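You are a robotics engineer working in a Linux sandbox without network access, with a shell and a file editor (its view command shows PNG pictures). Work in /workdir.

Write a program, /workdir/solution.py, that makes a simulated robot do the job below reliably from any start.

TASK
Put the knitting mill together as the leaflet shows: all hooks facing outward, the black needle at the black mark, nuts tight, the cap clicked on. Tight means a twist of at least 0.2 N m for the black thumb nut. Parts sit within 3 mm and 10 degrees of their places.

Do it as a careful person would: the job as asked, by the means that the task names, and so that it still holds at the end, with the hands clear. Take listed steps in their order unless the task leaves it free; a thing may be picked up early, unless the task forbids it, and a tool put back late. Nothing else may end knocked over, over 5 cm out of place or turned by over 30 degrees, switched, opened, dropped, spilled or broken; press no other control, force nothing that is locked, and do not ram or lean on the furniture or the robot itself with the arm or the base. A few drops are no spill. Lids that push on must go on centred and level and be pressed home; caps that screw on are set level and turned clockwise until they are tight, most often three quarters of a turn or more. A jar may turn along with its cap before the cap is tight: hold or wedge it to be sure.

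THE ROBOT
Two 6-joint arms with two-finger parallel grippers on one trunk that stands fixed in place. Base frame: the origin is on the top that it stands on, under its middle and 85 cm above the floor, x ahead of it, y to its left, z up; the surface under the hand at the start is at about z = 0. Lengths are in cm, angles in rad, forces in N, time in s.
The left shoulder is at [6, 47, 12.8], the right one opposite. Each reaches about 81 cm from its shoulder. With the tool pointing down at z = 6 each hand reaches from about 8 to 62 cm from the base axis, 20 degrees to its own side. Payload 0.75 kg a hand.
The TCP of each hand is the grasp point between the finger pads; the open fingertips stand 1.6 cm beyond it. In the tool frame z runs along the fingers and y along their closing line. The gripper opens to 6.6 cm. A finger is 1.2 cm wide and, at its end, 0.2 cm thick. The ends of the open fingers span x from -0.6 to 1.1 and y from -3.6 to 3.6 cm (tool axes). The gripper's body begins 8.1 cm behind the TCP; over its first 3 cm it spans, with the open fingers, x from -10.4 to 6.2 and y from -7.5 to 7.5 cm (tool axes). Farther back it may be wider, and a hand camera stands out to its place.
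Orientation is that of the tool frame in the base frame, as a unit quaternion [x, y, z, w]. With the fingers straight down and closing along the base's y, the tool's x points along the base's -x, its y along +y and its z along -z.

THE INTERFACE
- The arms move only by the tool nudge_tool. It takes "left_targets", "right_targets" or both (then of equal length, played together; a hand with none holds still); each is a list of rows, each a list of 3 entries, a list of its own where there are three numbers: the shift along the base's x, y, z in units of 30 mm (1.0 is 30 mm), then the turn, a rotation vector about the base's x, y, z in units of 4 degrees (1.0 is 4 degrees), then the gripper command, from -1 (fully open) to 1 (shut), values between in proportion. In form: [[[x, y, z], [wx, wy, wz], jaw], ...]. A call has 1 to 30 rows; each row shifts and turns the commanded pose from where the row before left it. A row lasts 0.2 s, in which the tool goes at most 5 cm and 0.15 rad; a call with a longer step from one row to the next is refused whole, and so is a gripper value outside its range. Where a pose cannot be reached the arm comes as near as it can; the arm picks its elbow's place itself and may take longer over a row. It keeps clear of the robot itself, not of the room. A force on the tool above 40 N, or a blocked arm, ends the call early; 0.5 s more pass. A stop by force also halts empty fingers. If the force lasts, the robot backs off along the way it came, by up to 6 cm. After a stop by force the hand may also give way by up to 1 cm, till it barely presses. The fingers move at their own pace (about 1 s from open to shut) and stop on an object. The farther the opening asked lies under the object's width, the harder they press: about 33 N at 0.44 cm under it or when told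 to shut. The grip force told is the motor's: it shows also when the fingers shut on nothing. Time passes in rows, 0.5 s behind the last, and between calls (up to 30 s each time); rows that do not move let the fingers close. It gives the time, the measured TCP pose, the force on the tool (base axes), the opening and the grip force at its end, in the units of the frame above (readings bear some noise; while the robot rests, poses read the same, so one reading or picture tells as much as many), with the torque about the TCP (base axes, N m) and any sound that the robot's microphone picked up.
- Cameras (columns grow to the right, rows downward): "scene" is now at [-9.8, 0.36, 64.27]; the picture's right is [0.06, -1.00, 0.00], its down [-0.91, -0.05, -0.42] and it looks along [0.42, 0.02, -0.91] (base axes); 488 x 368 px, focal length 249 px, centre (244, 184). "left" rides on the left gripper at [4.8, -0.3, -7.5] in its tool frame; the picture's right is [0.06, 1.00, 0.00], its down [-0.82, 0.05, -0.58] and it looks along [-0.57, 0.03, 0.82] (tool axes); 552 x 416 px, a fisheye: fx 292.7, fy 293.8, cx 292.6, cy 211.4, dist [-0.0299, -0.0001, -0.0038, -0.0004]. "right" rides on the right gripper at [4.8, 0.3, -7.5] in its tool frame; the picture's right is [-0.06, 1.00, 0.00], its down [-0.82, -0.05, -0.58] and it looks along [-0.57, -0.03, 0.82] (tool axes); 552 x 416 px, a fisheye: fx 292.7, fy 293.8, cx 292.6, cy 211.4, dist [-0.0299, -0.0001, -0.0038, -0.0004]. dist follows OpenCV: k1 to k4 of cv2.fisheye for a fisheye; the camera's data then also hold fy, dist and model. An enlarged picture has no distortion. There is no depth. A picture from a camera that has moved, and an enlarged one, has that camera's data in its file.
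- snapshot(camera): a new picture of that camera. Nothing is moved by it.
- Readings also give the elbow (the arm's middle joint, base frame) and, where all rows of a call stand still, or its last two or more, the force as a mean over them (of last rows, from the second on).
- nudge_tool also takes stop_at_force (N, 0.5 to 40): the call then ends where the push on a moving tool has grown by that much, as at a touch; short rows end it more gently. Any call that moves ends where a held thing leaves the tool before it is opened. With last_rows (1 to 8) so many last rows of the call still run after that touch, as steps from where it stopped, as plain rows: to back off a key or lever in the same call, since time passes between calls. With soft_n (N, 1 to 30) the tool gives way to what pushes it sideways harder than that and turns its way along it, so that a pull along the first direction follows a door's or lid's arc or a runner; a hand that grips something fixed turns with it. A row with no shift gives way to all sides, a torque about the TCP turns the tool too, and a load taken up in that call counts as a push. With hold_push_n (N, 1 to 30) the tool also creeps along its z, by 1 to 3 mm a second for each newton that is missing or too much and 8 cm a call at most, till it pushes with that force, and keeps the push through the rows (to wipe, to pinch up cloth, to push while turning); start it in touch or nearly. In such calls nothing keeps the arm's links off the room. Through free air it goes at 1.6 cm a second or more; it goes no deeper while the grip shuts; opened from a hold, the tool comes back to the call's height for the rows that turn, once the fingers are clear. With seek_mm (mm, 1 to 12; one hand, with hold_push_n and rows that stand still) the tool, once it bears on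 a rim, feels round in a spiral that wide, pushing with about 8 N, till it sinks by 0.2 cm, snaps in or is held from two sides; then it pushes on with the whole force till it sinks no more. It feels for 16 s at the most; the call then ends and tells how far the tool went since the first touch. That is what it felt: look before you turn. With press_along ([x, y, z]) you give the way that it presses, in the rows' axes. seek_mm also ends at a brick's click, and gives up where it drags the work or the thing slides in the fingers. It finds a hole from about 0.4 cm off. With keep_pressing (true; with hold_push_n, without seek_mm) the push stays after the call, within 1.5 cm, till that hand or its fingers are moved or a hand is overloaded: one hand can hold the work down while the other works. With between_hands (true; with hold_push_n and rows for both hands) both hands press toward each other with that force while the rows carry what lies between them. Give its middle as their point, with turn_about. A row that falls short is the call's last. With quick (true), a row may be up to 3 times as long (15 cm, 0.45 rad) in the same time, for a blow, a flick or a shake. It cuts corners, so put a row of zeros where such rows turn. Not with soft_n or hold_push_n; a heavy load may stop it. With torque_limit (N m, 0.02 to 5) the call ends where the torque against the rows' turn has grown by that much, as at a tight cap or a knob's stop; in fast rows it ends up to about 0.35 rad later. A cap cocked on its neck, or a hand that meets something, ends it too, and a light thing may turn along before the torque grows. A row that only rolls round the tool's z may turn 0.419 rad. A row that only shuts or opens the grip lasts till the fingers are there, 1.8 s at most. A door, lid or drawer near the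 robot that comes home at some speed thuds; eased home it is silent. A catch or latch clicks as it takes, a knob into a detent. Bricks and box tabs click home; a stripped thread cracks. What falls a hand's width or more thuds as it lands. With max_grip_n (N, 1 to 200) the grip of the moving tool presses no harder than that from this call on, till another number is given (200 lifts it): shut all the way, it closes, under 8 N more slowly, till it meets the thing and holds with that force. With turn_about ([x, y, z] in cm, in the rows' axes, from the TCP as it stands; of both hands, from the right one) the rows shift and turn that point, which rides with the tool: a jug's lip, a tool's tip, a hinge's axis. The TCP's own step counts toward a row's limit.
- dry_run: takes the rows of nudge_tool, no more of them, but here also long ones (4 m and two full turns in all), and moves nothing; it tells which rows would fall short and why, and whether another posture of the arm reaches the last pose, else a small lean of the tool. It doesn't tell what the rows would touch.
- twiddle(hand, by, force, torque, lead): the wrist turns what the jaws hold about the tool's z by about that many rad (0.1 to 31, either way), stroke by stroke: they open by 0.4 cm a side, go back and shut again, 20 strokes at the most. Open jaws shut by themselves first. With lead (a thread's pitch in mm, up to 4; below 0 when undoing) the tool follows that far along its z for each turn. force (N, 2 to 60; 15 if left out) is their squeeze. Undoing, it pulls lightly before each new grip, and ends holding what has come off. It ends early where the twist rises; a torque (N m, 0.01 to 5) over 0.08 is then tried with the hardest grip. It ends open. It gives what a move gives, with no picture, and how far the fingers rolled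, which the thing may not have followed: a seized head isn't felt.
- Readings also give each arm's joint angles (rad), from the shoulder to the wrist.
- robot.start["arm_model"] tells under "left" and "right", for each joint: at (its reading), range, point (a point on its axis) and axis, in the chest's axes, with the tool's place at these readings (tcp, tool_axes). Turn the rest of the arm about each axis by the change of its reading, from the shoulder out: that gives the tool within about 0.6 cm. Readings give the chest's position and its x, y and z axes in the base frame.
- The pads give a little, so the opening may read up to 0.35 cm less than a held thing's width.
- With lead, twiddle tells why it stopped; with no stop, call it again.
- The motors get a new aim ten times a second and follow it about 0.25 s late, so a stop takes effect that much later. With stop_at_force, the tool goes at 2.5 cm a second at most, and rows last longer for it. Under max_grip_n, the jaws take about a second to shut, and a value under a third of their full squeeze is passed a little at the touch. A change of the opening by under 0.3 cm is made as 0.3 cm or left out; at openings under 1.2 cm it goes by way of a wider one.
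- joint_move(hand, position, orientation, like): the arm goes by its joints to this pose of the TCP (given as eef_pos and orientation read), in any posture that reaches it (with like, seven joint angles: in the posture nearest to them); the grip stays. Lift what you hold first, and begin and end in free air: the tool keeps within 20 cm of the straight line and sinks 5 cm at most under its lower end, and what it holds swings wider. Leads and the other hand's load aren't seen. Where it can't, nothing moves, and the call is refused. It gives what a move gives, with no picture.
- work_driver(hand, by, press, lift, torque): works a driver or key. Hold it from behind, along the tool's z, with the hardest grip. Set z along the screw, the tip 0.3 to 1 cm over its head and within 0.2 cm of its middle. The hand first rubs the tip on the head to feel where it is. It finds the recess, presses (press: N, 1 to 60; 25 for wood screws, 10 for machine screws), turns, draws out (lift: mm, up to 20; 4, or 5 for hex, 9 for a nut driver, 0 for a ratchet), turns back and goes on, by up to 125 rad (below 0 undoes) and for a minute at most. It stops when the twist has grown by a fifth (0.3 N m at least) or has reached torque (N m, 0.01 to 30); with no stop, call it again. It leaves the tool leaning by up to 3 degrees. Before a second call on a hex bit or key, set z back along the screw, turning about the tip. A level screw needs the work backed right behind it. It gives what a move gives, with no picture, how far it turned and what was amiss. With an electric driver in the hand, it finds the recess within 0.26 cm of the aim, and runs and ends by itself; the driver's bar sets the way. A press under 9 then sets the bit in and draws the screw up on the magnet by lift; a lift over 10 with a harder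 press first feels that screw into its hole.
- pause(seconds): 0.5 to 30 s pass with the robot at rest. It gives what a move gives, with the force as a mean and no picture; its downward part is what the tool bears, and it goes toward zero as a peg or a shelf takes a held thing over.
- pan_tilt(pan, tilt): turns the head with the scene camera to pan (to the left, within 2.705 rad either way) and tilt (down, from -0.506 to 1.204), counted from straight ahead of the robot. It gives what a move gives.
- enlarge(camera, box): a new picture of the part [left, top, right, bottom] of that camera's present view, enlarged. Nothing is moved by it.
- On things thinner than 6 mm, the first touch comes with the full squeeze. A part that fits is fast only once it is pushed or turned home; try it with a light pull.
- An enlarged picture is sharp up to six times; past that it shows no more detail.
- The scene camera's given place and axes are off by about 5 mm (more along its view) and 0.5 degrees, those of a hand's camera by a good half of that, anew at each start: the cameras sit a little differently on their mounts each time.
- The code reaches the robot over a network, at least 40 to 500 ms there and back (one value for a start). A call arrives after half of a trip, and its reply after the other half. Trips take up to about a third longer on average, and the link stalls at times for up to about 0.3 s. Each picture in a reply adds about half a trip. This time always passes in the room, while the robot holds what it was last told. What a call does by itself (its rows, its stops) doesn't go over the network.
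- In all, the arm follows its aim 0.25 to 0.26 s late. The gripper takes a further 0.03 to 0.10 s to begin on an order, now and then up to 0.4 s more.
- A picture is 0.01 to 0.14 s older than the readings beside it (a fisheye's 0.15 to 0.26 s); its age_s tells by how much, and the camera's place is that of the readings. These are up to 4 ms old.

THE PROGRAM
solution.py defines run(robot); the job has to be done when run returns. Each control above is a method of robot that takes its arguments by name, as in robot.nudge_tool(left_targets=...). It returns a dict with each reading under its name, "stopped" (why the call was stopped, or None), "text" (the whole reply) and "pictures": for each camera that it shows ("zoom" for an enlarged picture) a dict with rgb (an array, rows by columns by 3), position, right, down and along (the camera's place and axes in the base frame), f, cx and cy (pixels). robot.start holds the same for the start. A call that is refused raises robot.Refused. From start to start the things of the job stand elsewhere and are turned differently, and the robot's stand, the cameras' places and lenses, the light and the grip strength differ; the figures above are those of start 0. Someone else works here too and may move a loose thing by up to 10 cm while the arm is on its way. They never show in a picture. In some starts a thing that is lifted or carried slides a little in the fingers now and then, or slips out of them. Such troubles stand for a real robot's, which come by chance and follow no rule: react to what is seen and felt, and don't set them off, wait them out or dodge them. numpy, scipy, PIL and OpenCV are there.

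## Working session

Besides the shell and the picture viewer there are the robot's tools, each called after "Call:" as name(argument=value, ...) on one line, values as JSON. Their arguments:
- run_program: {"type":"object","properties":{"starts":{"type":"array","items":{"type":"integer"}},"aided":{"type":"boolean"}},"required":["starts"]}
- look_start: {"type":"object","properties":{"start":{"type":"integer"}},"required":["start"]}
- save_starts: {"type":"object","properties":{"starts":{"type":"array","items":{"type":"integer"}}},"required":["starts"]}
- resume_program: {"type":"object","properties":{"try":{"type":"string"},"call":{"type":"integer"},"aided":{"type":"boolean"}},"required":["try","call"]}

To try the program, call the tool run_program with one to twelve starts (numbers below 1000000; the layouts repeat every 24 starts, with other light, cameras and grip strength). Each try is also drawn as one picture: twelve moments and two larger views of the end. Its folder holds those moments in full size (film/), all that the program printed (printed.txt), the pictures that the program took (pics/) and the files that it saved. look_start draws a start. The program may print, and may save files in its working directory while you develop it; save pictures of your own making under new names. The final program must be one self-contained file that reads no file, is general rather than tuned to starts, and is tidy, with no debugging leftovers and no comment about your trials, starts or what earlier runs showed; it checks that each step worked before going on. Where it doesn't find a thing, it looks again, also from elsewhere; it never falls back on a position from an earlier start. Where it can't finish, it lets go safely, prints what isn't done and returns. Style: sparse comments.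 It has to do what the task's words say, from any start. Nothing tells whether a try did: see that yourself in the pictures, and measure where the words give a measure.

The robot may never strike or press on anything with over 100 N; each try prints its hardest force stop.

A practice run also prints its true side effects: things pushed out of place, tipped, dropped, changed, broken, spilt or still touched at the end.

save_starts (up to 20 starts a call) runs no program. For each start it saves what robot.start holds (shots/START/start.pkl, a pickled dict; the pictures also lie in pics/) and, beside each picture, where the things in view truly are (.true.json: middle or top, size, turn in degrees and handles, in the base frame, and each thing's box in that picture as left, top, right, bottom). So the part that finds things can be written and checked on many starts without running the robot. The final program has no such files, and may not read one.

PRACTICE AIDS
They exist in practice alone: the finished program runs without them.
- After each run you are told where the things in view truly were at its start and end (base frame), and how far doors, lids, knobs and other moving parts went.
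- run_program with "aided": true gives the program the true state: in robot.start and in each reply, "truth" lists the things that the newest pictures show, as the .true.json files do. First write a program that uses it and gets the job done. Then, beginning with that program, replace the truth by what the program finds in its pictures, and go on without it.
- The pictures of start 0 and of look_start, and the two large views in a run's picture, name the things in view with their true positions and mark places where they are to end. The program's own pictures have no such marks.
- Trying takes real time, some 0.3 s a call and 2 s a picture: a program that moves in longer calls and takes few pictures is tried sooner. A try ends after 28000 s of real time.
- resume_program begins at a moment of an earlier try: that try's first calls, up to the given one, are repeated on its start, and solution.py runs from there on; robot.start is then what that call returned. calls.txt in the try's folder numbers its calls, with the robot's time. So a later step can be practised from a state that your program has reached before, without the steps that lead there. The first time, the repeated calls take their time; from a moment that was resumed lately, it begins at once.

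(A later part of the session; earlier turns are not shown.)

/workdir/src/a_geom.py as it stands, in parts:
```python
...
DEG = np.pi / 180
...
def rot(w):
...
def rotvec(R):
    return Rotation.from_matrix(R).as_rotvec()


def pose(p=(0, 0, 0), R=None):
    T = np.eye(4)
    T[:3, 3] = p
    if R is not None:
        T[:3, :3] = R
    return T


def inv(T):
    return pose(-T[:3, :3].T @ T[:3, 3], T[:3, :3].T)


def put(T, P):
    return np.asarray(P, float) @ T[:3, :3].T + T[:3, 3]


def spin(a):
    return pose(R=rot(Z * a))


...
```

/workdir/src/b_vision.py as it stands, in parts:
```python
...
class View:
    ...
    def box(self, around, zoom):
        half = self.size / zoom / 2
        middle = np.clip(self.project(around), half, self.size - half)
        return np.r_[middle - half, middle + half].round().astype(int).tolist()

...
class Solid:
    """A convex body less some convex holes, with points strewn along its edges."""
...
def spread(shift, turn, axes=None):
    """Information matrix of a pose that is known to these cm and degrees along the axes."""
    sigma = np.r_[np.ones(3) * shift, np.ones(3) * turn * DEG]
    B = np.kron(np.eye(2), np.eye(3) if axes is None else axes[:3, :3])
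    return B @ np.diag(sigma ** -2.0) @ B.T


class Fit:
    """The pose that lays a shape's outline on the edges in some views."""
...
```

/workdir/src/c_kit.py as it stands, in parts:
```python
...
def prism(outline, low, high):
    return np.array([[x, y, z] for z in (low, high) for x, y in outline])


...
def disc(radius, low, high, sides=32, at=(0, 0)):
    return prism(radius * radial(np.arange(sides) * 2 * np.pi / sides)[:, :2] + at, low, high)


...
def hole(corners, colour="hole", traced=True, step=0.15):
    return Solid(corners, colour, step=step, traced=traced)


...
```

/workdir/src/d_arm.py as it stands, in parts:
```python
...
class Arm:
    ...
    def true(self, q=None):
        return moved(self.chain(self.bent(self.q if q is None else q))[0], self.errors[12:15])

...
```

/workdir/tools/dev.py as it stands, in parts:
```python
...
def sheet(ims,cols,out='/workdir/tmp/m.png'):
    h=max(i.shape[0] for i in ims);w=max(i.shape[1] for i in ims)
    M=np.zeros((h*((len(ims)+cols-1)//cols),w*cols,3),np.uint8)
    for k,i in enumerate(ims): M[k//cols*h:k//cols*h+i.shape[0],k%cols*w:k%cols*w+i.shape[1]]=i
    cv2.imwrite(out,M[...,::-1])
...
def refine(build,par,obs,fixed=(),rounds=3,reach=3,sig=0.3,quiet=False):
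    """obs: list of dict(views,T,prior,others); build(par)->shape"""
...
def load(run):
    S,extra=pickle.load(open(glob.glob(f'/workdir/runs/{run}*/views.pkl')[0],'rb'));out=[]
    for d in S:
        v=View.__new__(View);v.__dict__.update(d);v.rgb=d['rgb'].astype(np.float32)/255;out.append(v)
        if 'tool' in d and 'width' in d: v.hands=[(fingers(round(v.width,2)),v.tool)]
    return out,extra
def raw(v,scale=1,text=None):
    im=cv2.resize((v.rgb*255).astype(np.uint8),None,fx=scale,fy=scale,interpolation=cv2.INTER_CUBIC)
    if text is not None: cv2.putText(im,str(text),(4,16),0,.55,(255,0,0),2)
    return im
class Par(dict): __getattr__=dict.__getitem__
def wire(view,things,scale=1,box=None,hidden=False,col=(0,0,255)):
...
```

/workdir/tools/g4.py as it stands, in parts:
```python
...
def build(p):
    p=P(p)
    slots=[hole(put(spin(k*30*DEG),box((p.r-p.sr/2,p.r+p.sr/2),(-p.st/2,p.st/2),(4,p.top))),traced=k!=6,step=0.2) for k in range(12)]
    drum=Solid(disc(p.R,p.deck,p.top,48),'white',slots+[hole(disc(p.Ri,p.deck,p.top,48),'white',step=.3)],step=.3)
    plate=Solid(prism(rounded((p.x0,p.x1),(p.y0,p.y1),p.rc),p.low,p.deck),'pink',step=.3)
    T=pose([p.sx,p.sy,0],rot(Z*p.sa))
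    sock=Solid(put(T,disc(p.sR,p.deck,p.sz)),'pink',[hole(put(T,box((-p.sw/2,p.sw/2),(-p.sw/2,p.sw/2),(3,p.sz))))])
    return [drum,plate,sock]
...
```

View /workdir/tmp/m.png

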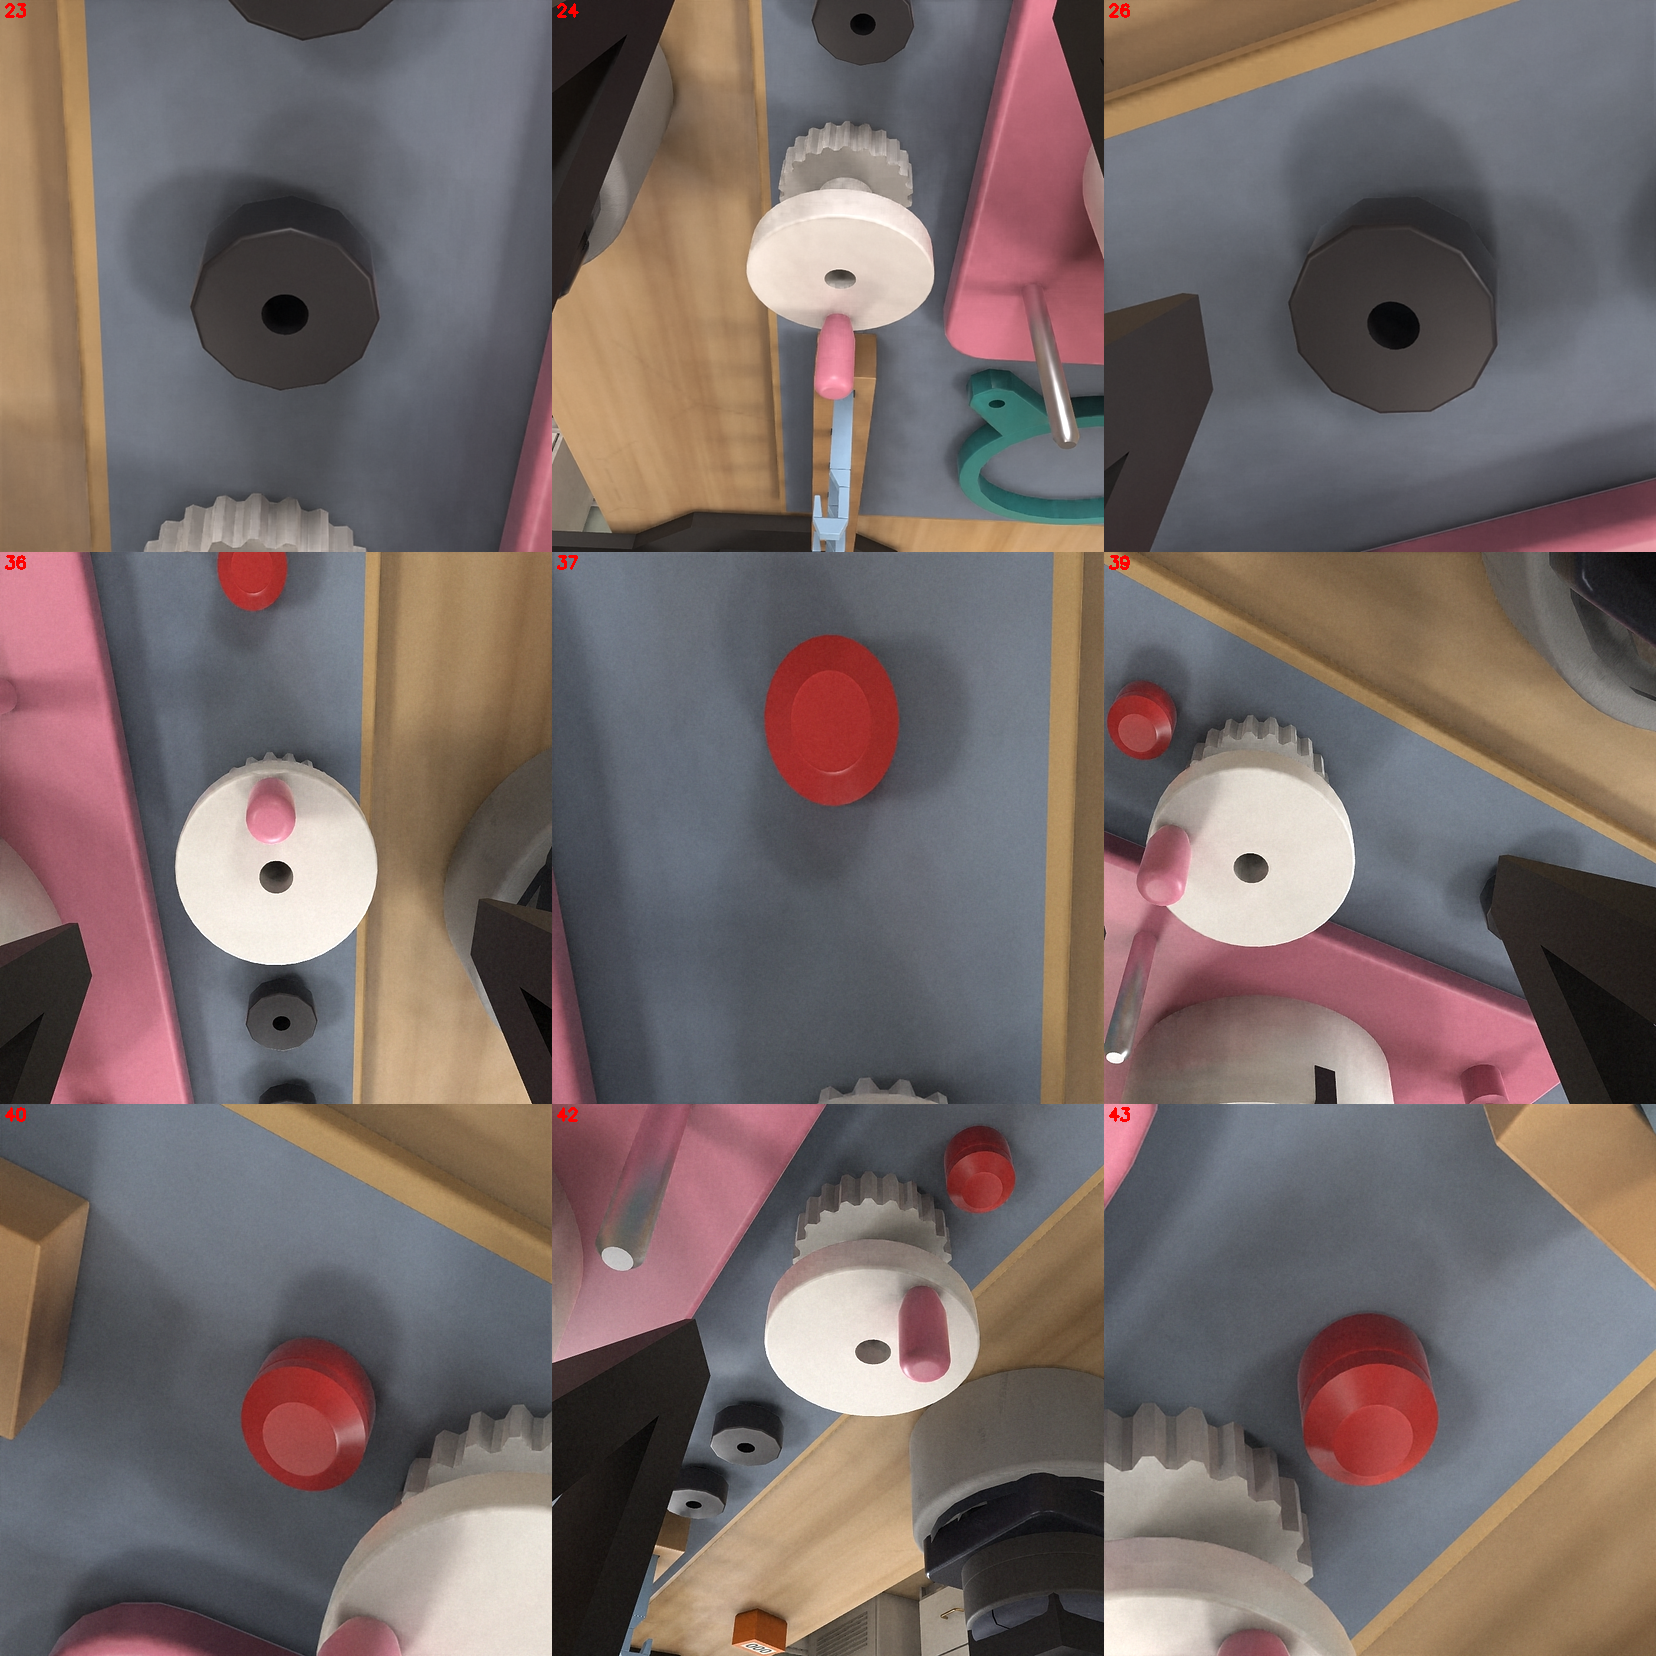

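View /workdir/tmp/m2.png

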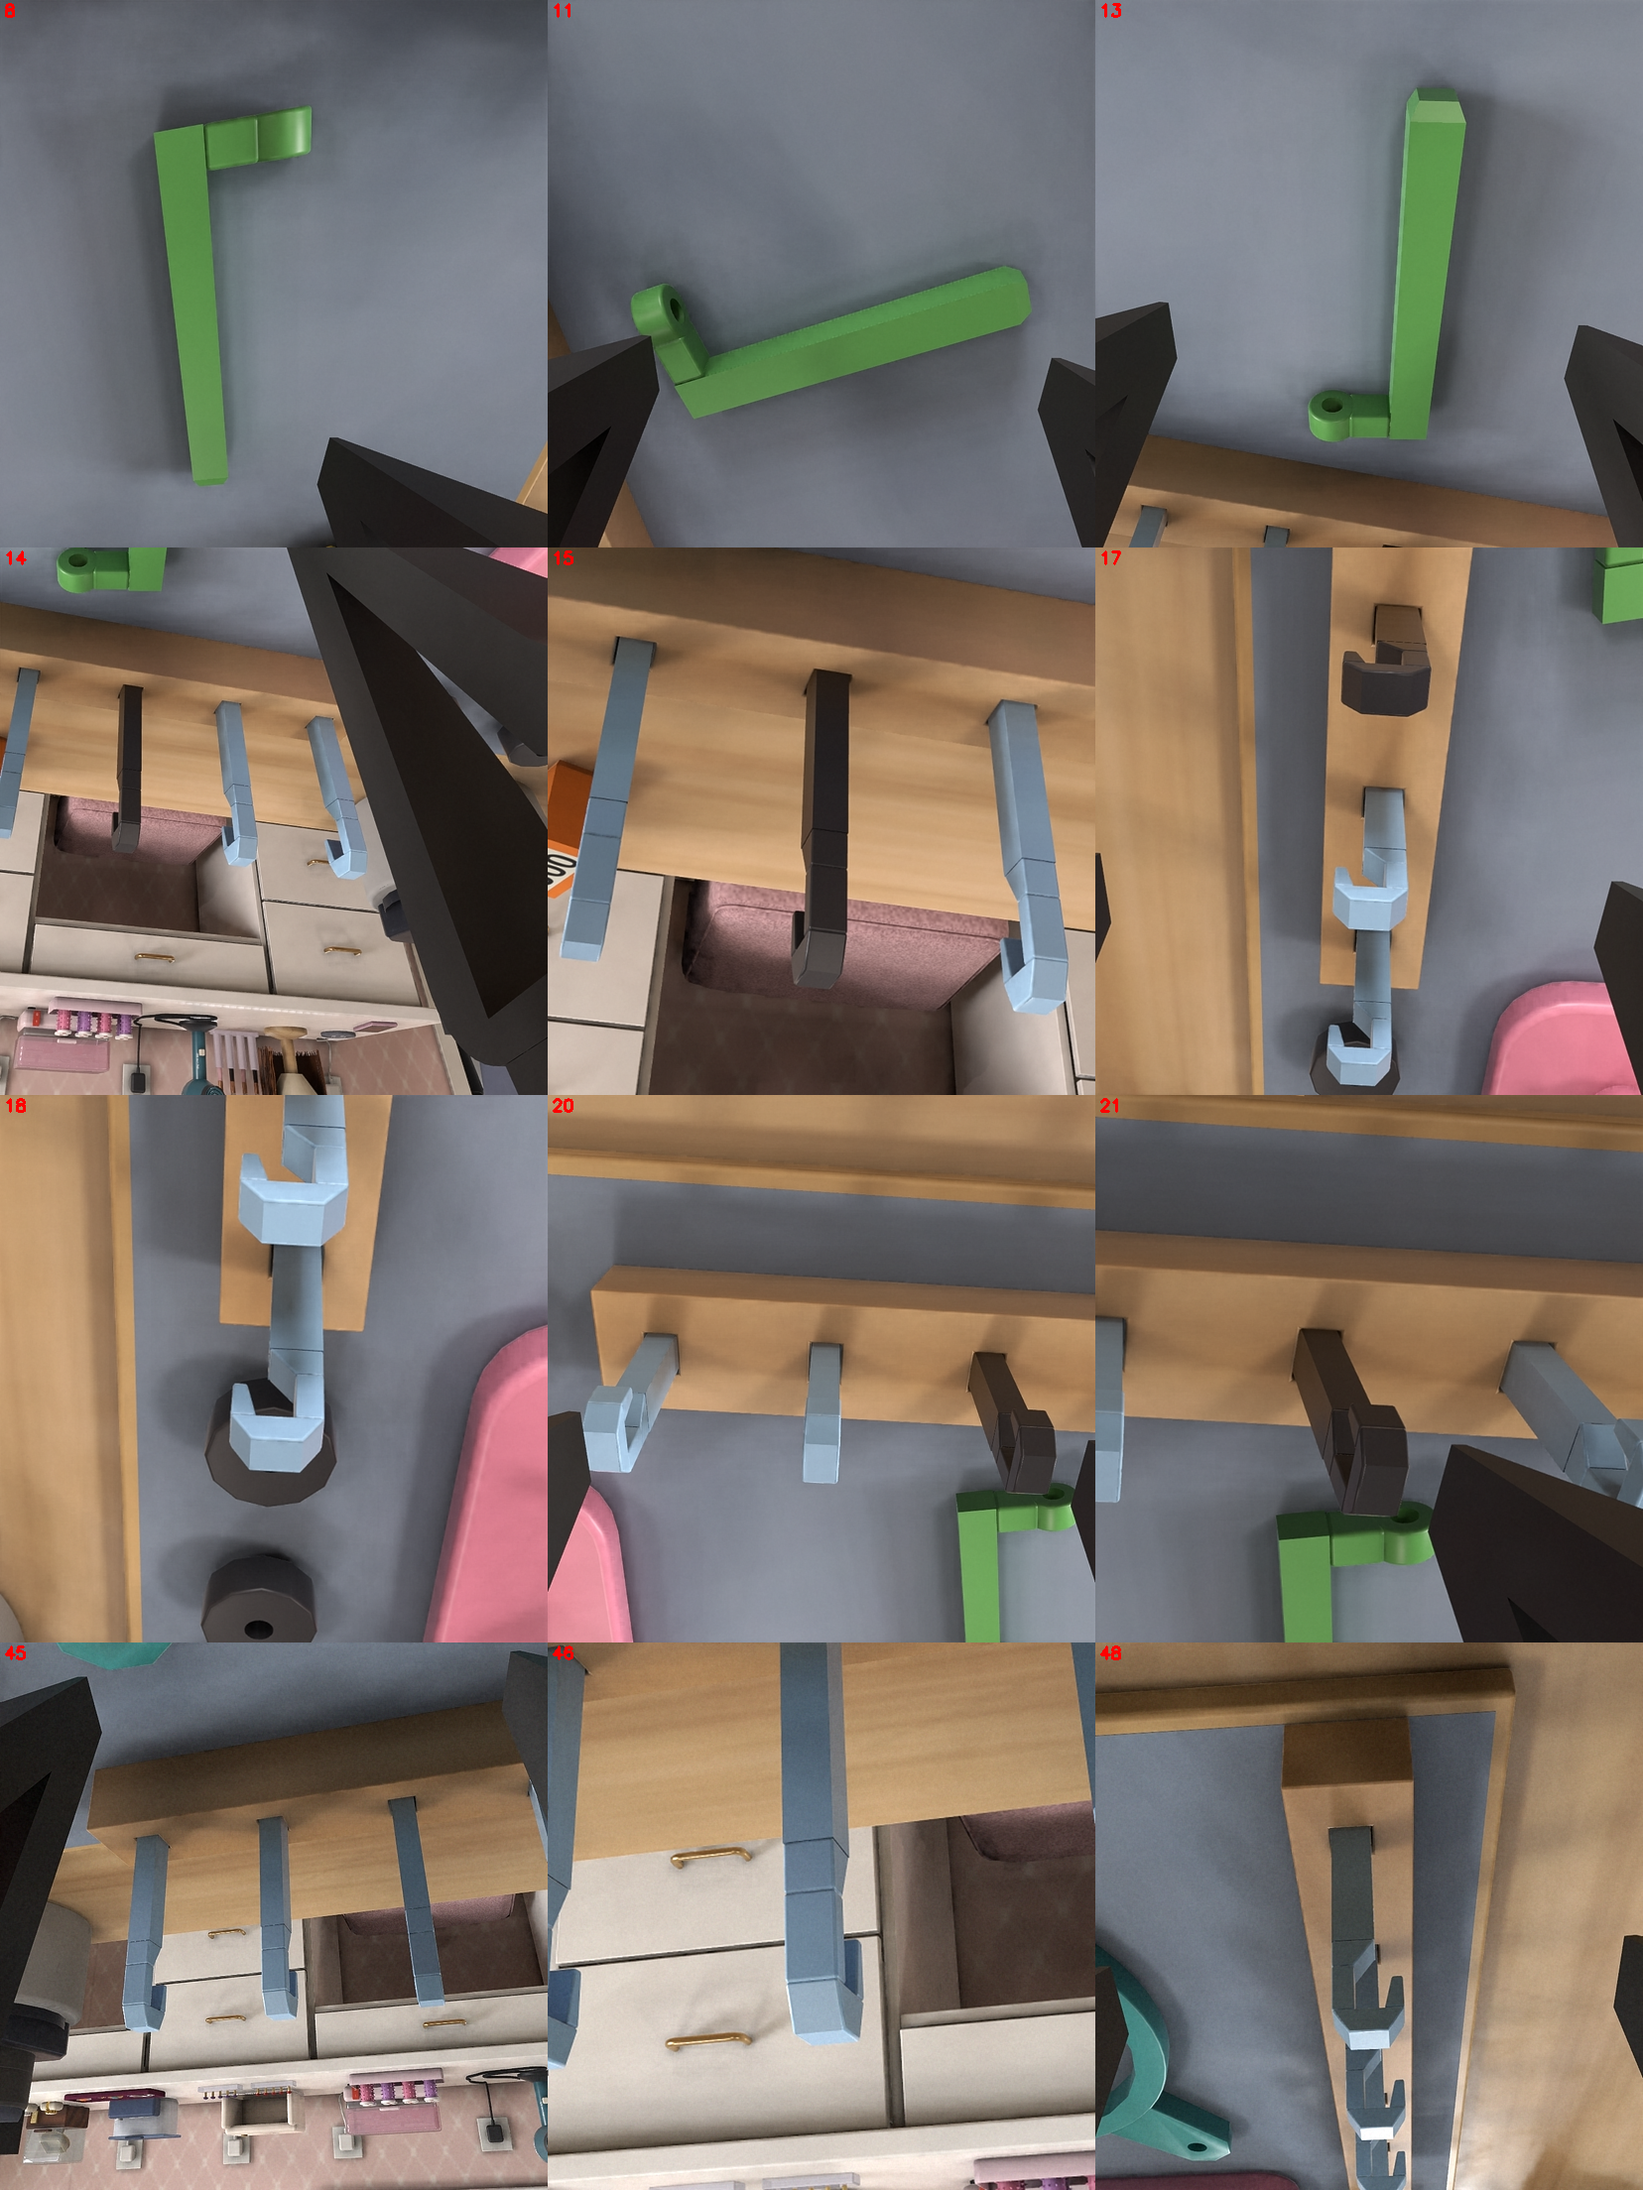

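```bash
cd /workdir && cat > tmp/a.py <<'E'
exec(open('/workdir/tools/dev.py').read())
V,ex=load('010')
sheet([raw(V[i],1,i) for i in (1,2,5,6,30,31,33,28,53)],3)
E
python3 tmp/a.py
```

```text
(no output)
```

View /workdir/tmp/m.png

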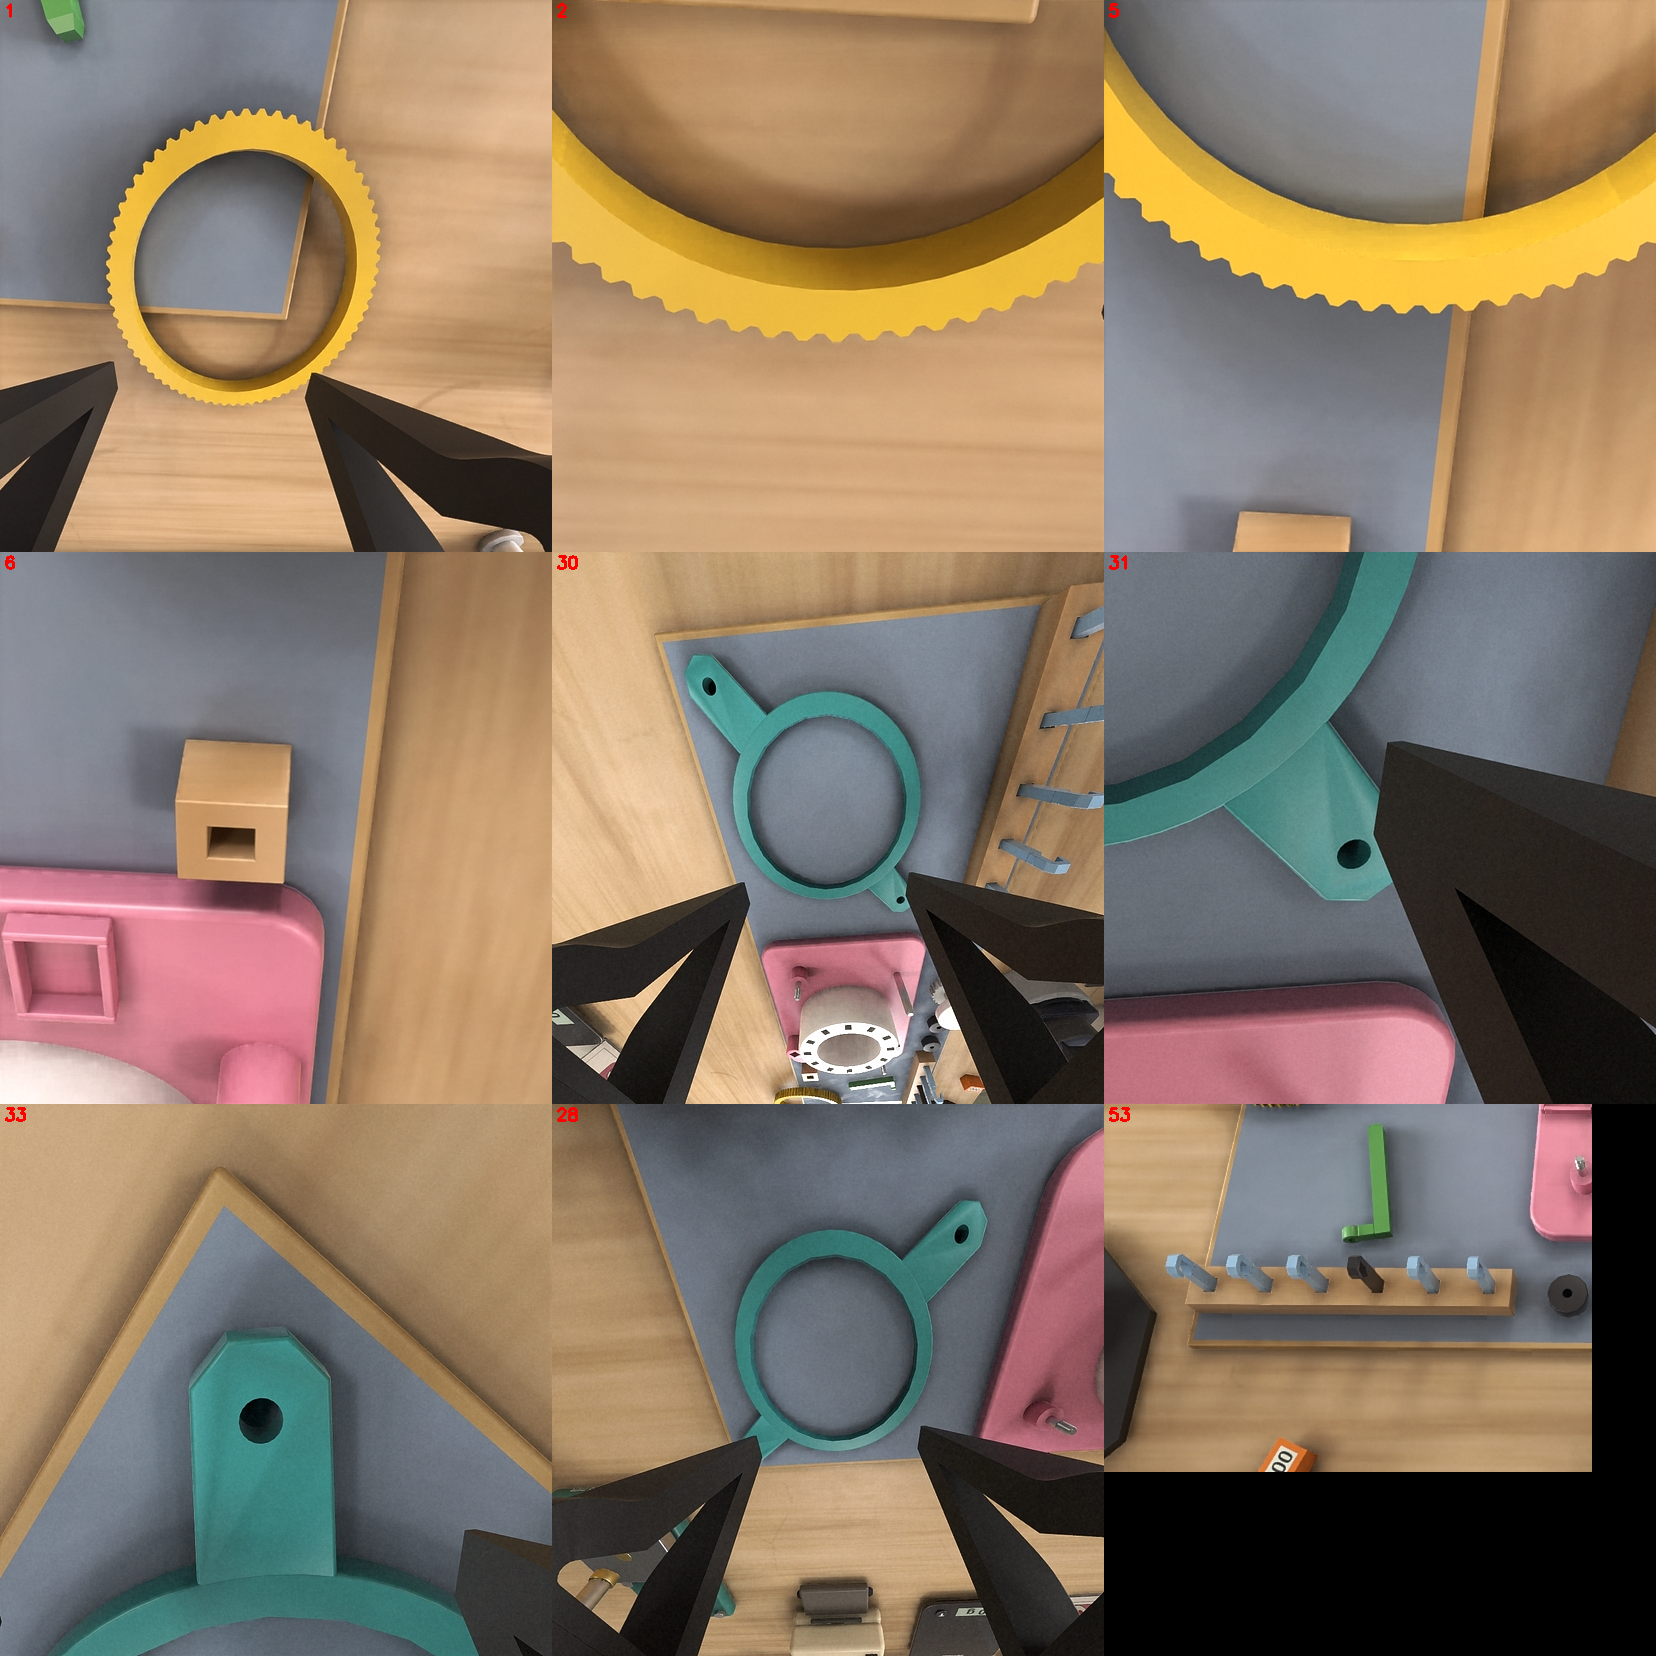

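```bash
cd /workdir && cat > tmp/a.py <<'E'
exec(open('/workdir/tools/dev.py').read())
V,ex=load('010');off=ex['mill']@pose([-24,0,0])
for v in V:
    v.T=inv(off)@v.T;v.hands=[(s,inv(off)@T) for s,T in v.hands]
def fitit(build,par,groups,T,fixed,prior0=spread(.5,3),rounds=3):
    f=Fit([V[i] for g in groups for i in g],build(par),T,prior0,reaches=(25,15,9,5));print('common',f.T[:3,3],rotvec(f.T[:3,:3])/DEG,f.share)
    obs=[dict(views=[V[i] for i in g],T=f.T,prior=spread(.1,.5)) for g in groups]
    par=refine(build,par,obs,fixed,rounds=rounds,reach=7,quiet=True)
    par=refine(build,par,obs,fixed,rounds=2,reach=3,quiet=True)
    print([(round(o['fit'].share,2),o['T'][:3,3].round(2)) for o in obs])
    return [wire(v,[(build(par),o['T'])]) for o in obs for v in o['views'][:1]]
ims=[]
def b(p):
    p=Par(p);return [Solid(disc(p.R,0,p.h,48),'yellow',[hole(disc(p.Ri,0,p.h,48),'yellow')])]
ims+=fitit(b,dict(R=6.9,Ri=5.95,h=1.4),[[1,2],[4,5]],pose([32.4,31.1,.7],rot(np.array([-.07,.07,0]))),('h',),spread(.5,6))[:1]
def b(p):
    p=Par(p)
    lug=[(6.5,-p.w),(p.L-p.c,-p.w),(p.L,-p.w+p.d),(p.L,p.w-p.d),(p.L-p.c,p.w),(6.5,p.w)]
    return [Solid(disc(p.R,0,p.h,48),'teal',[hole(disc(p.Ri,0,p.h,48),'teal')])]+[Solid(put(spin(a),prism(lug,0,p.h)),'teal',[hole(put(spin(a),disc(p.hr,0,p.h,16,(p.hx,0))),step=.05)]) for a in(0,np.pi)]
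ims+=fitit(b,dict(R=6.9,Ri=5.95,h=1.0,w=1.2,L=11.1,c=.7,d=.7,hr=.38,hx=9.8),[[33,34],[28],[30,31]],pose([24.8,-24,.9],rot(Z*-50*DEG)),('h',))[:2]
def b(p):
    p=Par(p);return [Solid(disc(p.R,0,p.h,12),'black',[hole(disc(p.r,0,p.h,16),step=.05)],step=.05)]
ims+=fitit(b,dict(R=1.35,h=1.5,r=.33),[[23],[26]],pose([11.1,4,.9]),(),spread(.5,[2,2,20]))[:1]
def b(p):
    p=Par(p);return [Solid(np.r_[disc(p.R,0,p.h,24),disc(p.r,p.H,p.H,24)[:24]],'red',step=.05)]
ims+=fitit(b,dict(R=.8,h=1.2,r=.45,H=1.6),[[43],[37],[40]],pose([11.1,-9.4,.9]),())[:1]
def b(p):
    p=Par(p);return [Solid(disc(p.R,p.z2,p.z3),'white',[hole(disc(p.r,p.z2,p.z3,16),step=.05)],step=.1),Solid(disc(p.G,0,p.z1),'white',step=.1),Solid(disc(p.hub,p.z1,p.z2,16),'white',step=.1),Solid(disc(p.hr,p.z3,p.z4,16,(p.hx,0)),'pink',step=.1)]
ims+=fitit(b,dict(R=2.7,z1=1.4,z2=3.6,z3=4.6,z4=6.55,r=.45,G=2.2,hub=.9,hr=.5,hx=2),[[24],[36]],pose([10.9,-2.8,.9],rot(Z*-90*DEG)),())[:1]
ims+=fitit(b,dict(R=2.7,z1=1.4,z2=3.6,z3=4.6,z4=6.55,r=.45,G=2.2,hub=.9,hr=.5,hx=2),[[39],[42]],pose([11.8,-5.7,.9],rot(Z*-88*DEG)),())
sheet(ims,3)
E
time python3 tmp/a.py
```

```text
common [32.601 31.167  0.895] [-3.624  5.454 -0.872] 0.27613268563515414
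R=6.873(26), Ri=5.904(20)
R=6.876(27), Ri=5.906(21)
[(0.41, array([32.62, 31.09,  0.92])), (0.42, array([32.43, 31.23,  0.83]))]
common [ 24.804 -23.972   0.875] [ -0.714  -0.141 -49.927] 0.5682507443270346
R=6.897(20), Ri=5.888(16), w=1.264(5), L=11.098(32), c=0.829(14), d=0.720(12), hr=0.388(3), hx=9.833(28)
R=6.897(20), Ri=5.888(16), w=1.266(5), L=11.096(33), c=0.826(16), d=0.729(14), hr=0.388(3), hx=9.829(28)
[(0.66, array([ 24.8 , -23.97,   0.93])), (0.72, array([ 24.83, -23.99,   0.85])), (0.7, array([ 24.79, -24.  ,   0.86]))]
common [11.142  3.974  0.74 ] [ 1.027  1.629 -0.466] 0.304260271318068
R=1.334(11), h=1.523(88), r=0.336(8)
R=1.336(11), h=1.526(99), r=0.337(9)
[(0.32, array([11.16,  3.98,  0.75])), (0.38, array([11.11,  4.  ,  0.8 ]))]
common [11.203 -9.419  1.009] [ 1.464 -5.097 -3.911] 0.2814551167935034
R=0.843(3), h=1.211(11), r=0.450(300), H=1.600(300)
R=0.845(3), h=1.202(13), r=0.450(300), H=1.600(300)
[(0.44, array([11.1 , -9.34,  0.77])), (0.84, array([11.19, -9.37,  1.11])), (0.48, array([11.07, -9.38,  1.15]))]
common [10.993 -2.735  0.643] [  1.302  -0.377 -89.207] 0.451798730900016
R=2.720(11), z1=1.114(54), z2=3.330(25), z3=4.307(22), z4=6.474(30), r=0.485(8), G=2.224(11), hub=0.900(300), hr=0.538(4), hx=1.992(13)
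R=2.727(11), z1=1.126(66), z2=3.323(31), z3=4.301(27), z4=6.450(33), r=0.479(9), G=2.231(12), hub=0.900(300), hr=0.551(5), hx=2.047(18)
[(0.58, array([10.99, -2.96,  0.78])), (0.59, array([10.95, -2.58,  0.76]))]
common [11.845 -5.694  0.67 ] [ -0.028  -0.563 -88.645] 0.5162032743761323
R=2.750(14), z1=1.487(204), z2=3.457(59), z3=4.430(54), z4=6.424(54), r=0.433(9), G=2.217(14), hub=0.900(300), hr=0.499(5), hx=2.087(12)
R=2.728(15), z1=1.542(256), z2=3.535(68), z3=4.495(63), z4=6.499(62), r=0.450(10), G=2.209(17), hub=0.900(300), hr=0.489(6), hx=2.089(13)
[(0.48, array([11.87, -5.68,  0.68])), (0.49, array([11.79, -5.6 ,  0.68]))]
real	0m8.305s
user	0m8.192s
sys	0m0.219s
```

View /workdir/tmp/m.png

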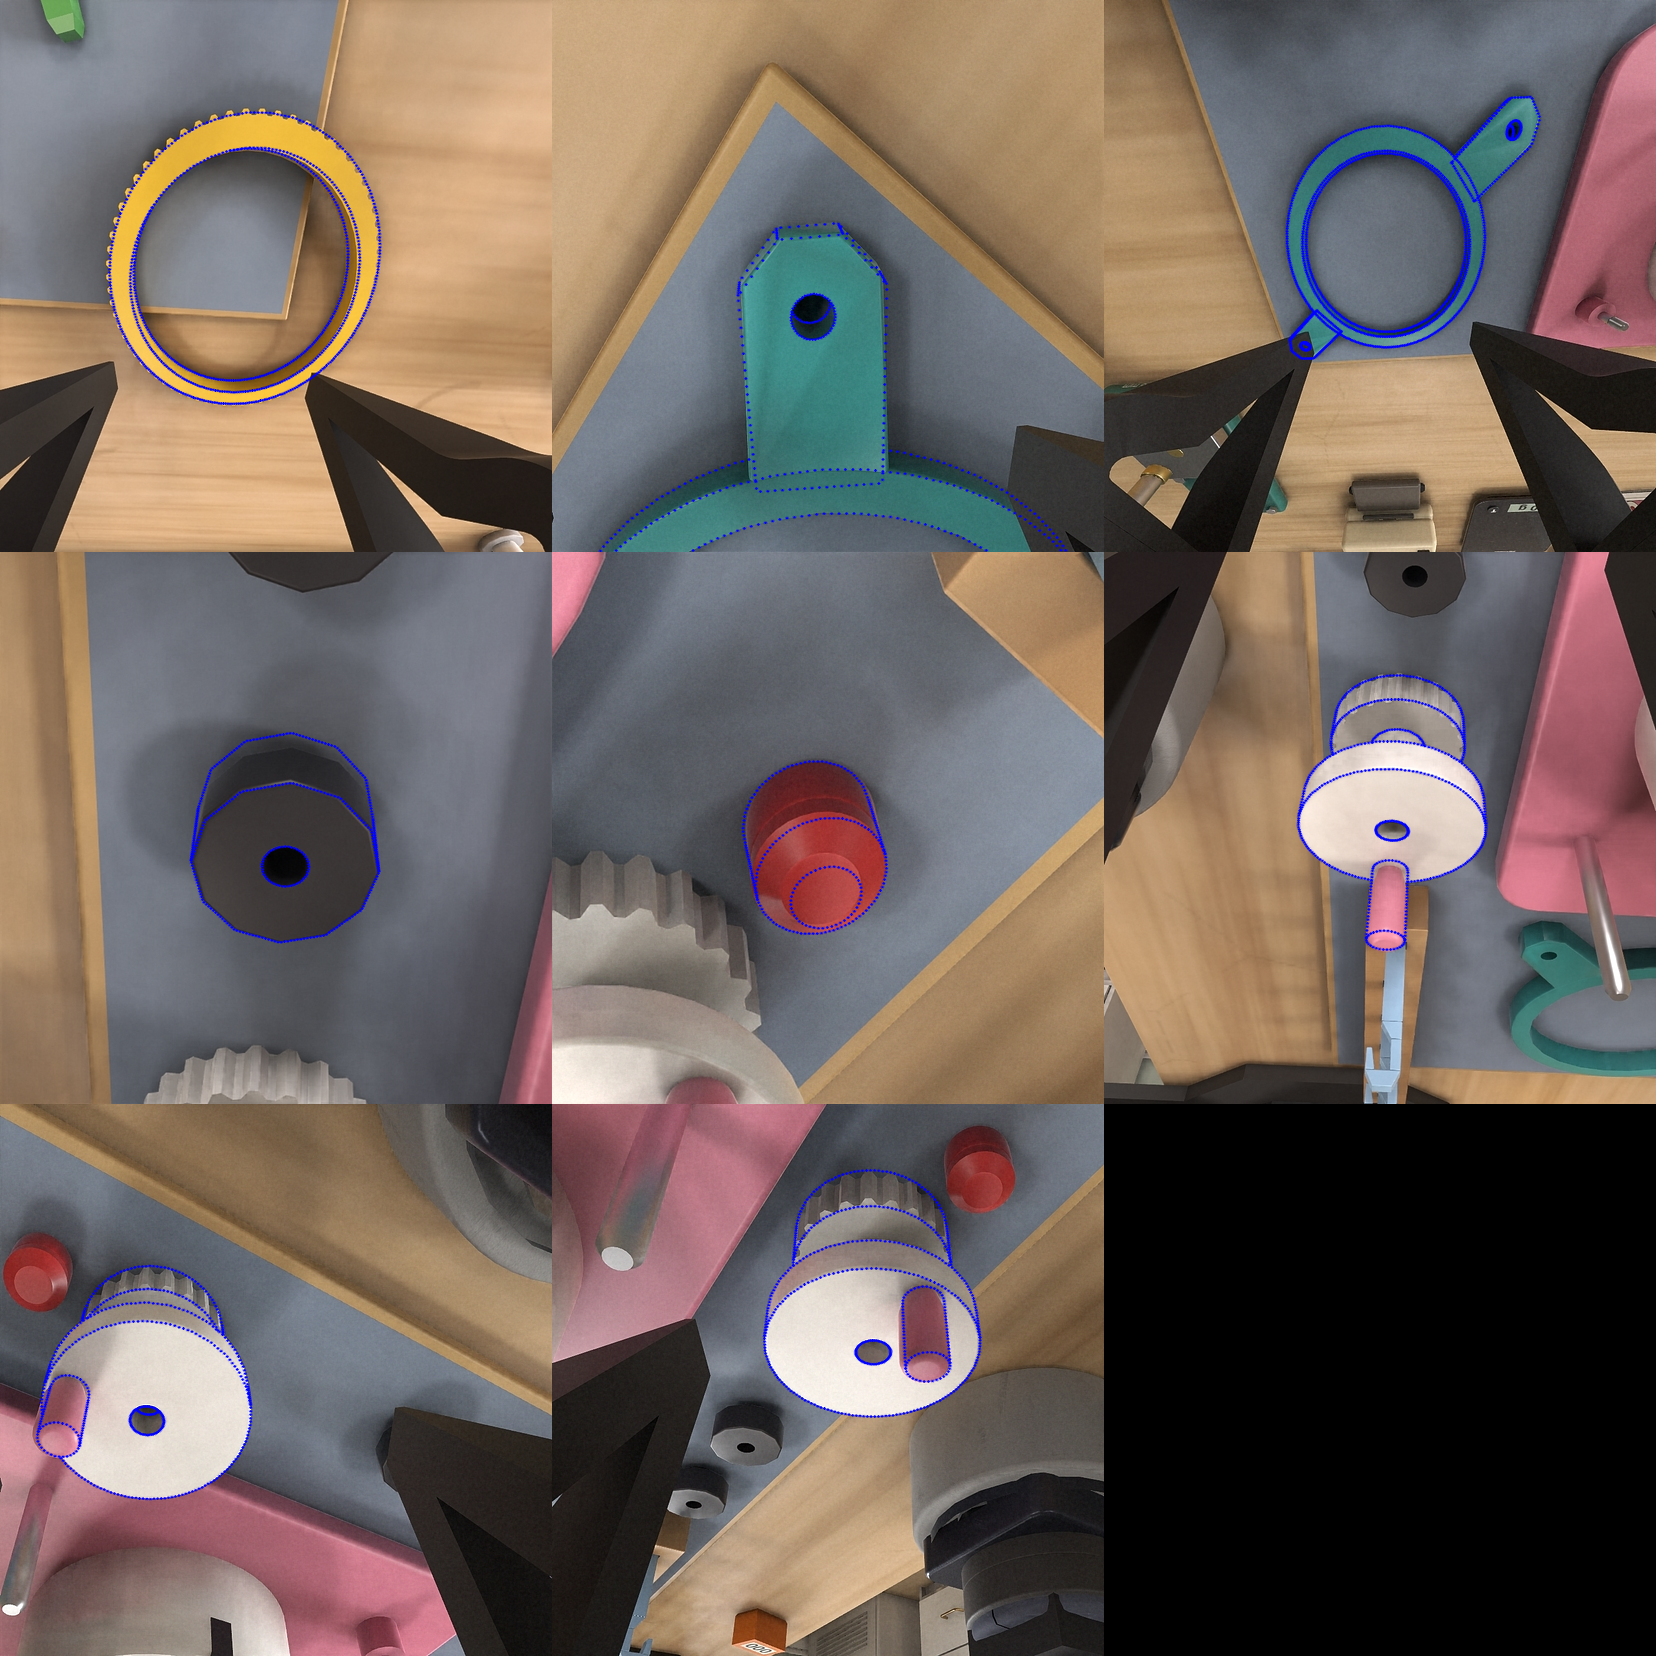

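```bash
cd /workdir && python3 - <<'E'
import json,glob
seen={}
for f in glob.glob('shots/*/pics/*.true.json'):
    for t in json.load(open(f))['things']:
        seen.setdefault(t['name'],set()).add((tuple(t.get('size',())),tuple(t.get('foot_top_z',()))))
for k,v in seen.items(): print(k,sorted(v)[:6])
E
cat > tmp/fitparts.py <<'E'
exec(open('/workdir/tools/dev.py').read())
V,ex=load('010');off=ex['mill']@pose([-24,0,0])
for v in V:
    v.T=inv(off)@v.T;v.hands=[(s,inv(off)@T) for s,T in v.hands]
def fitit(build,par,groups,T,fixed,prior0=spread(.5,3),rounds=3,reaches=(25,15,9,5),show=1):
    f=Fit([V[i] for g in groups for i in g],build(par),T,prior0,reaches=reaches);print('common',f.T[:3,3],rotvec(f.T[:3,:3])/DEG,f.share)
    obs=[dict(views=[V[i] for i in g],T=f.T,prior=spread(.1,.5)) for g in groups]
    par=refine(build,par,obs,fixed,rounds=rounds,reach=7,quiet=True)
    par=refine(build,par,obs,fixed,rounds=2,reach=3,quiet=True)
    print([(round(o['fit'].share,2),o['T'][:3,3].round(2)) for o in obs])
    return [wire(v,[(build(par),o['T'])]) for o in obs for v in o['views'][:show]]
def side(pts,t): return np.array([[x,y,z] for y in(-t,t) for x,z in pts])
E
cat > tmp/a.py <<'E'
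exec(open('/workdir/tmp/fitparts.py').read())
ims=[]
def b(p):
    p=Par(p);out=[];holes=[]
    for k in range(6):
        T=pose([0,-k*p.pitch,0]);c='black' if k==2 else 'blue'
        for pts in ([(-p.w,0),(p.w,0),(p.w,p.z1),(p.xn,p.z2),(-p.w,p.z2)],[(-p.w,p.z2),(p.xn,p.z2),(p.xn,p.z3),(-p.w,p.z3)],
                    [(-p.w,p.z3),(p.xh,p.z3),(p.xh-p.c,p.H),(-p.w+p.c,p.H)],[(p.xb,p.z3),(p.xh,p.z3),(p.xh,p.zb),(p.xt,p.zb)]):
            out.append(Solid(put(T,side(pts,p.t)),c,step=.06))
    out.append(Solid(box((p.r0,p.r1),(p.y0,p.y1),(0,p.rz)),'wood',step=.1))
    return out
par=dict(pitch=3.6,w=.4,t=.3,z1=5.0,z2=5.6,z3=6.7,xn=0,xh=.9,c=.3,H=7.1,xb=.55,xt=.7,zb=6.1,r0=-1.2,r1=1.2,y0=-19.8,y1=1.8,rz=1.6)
ims+=fitit(b,par,[[18,17],[15,14],[20,21]],pose([11.2,14.2,.9],rot(Z*np.pi)),('pitch','y0'),spread(.3,.5),show=2)[:4]
def b(p):
    p=Par(p)
    return [Solid(np.r_[box((-p.w,p.w),(-p.w,p.w),(p.cz,p.H)),box((-p.f,p.f),(-p.f,p.f),[0])],'green',step=.06),Solid(box((p.w,p.e),(-p.a,p.a),(p.z,p.H)),'green',step=.06),Solid(disc(p.R,p.z,p.H,24,(p.e,0)),'green',step=.06)]
R=np.array([[0,1,0],[0,0,-1],[-1,0,0]],float).T
ims+=fitit(b,dict(w=.5,f=.35,cz=.35,H=8.5,e=2.05,a=.4,z=7.7,R=.65),[[8],[11],[13]],pose([23.6,23.8,1.4],rot(Z*12*DEG)@R),(),spread(1,[3,3,10]),reaches=(45,25,15,9,5))[:2]
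sheet(ims,3)
E
time python3 tmp/a.py
```

```text
yellow gear ring [((14.0, 14.0, 1.4), (-0.3, 3.1)), ((14.0, 14.0, 1.4), (-0.3, 3.3)), ((14.0, 14.0, 1.4), (-0.3, 3.4)), ((14.0, 14.0, 1.4), (-0.2, 2.8)), ((14.0, 14.0, 1.4), (-0.2, 2.9)), ((14.0, 14.0, 1.4), (-0.1, 2.8))]
teal clamp ring [((22.2, 13.8, 1.0), (0.9, 1.9))]
black hook needle [((1.3, 0.6, 7.1), (0.9, 8.0))]
blue hook needle [((1.3, 0.6, 7.1), (0.9, 8.0))]
white crank wheel [((5.4, 5.4, 6.6), (0.9, 7.5))]
green yarn guide [((3.2, 1.3, 8.5), (-0.8, 2.5)), ((3.2, 1.3, 8.5), (-0.2, 2.3)), ((3.2, 1.3, 8.5), (-0.2, 2.5)), ((3.2, 1.3, 8.5), (-0.1, 1.3)), ((3.2, 1.3, 8.5), (-0.1, 2.5)), ((3.2, 1.3, 8.5), (-0.1, 2.6))]
orange row counter [((3.2, 2.0, 2.2), (0.0, 2.2))]
black thumb nut [((2.7, 2.7, 1.5), (0.9, 2.4))]
eyelet press lever [((), ())]
eyelet press ram [((), ())]
ball of yarn [((7.0, 7.0, 5.9), (0.0, 5.9))]
common [11.265 14.196  0.729] [  -0.433   -0.197 -179.928] 0.3727168776742943
w=0.402(1), t=0.294(1), z1=4.943(13), z2=5.522(13), z3=6.566(8), xn=-0.009(5), xh=0.890(2), c=0.309(5), H=7.042(8), xb=0.553(5), xt=0.700(5), zb=5.874(8), r0=-1.286(3), r1=1.302(3), y1=1.386(6), rz=1.954(12)
w=0.402(1), t=0.295(1), z1=4.940(14), z2=5.533(15), z3=6.570(9), xn=-0.007(5), xh=0.892(2), c=0.312(5), H=7.048(8), xb=0.552(6), xt=0.703(5), zb=5.875(8), r0=-1.288(3), r1=1.302(3), y1=1.389(6), rz=1.945(12)
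[(0.8, array([11.33, 14.18,  0.83])), (0.55, array([11.4 , 14.25,  0.88])), (0.54, array([11.34, 14.19,  0.79]))]
common [23.828 23.832  1.369] [-61.44  -78.466  76.216] 0.7399862066853589
w=0.504(2), f=0.349(9), cz=0.307(11), H=8.499(35), e=2.071(12), a=0.447(7), z=7.717(33), R=0.614(7)
w=0.504(2), f=0.352(9), cz=0.307(11), H=8.497(35), e=2.075(13), a=0.446(8), z=7.710(33), R=0.615(8)
[(0.86, array([23.83, 23.85,  1.36])), (0.86, array([23.83, 23.83,  1.35])), (0.89, array([23.84, 23.82,  1.39]))]
real	0m7.556s
user	0m7.349s
sys	0m0.235s
```

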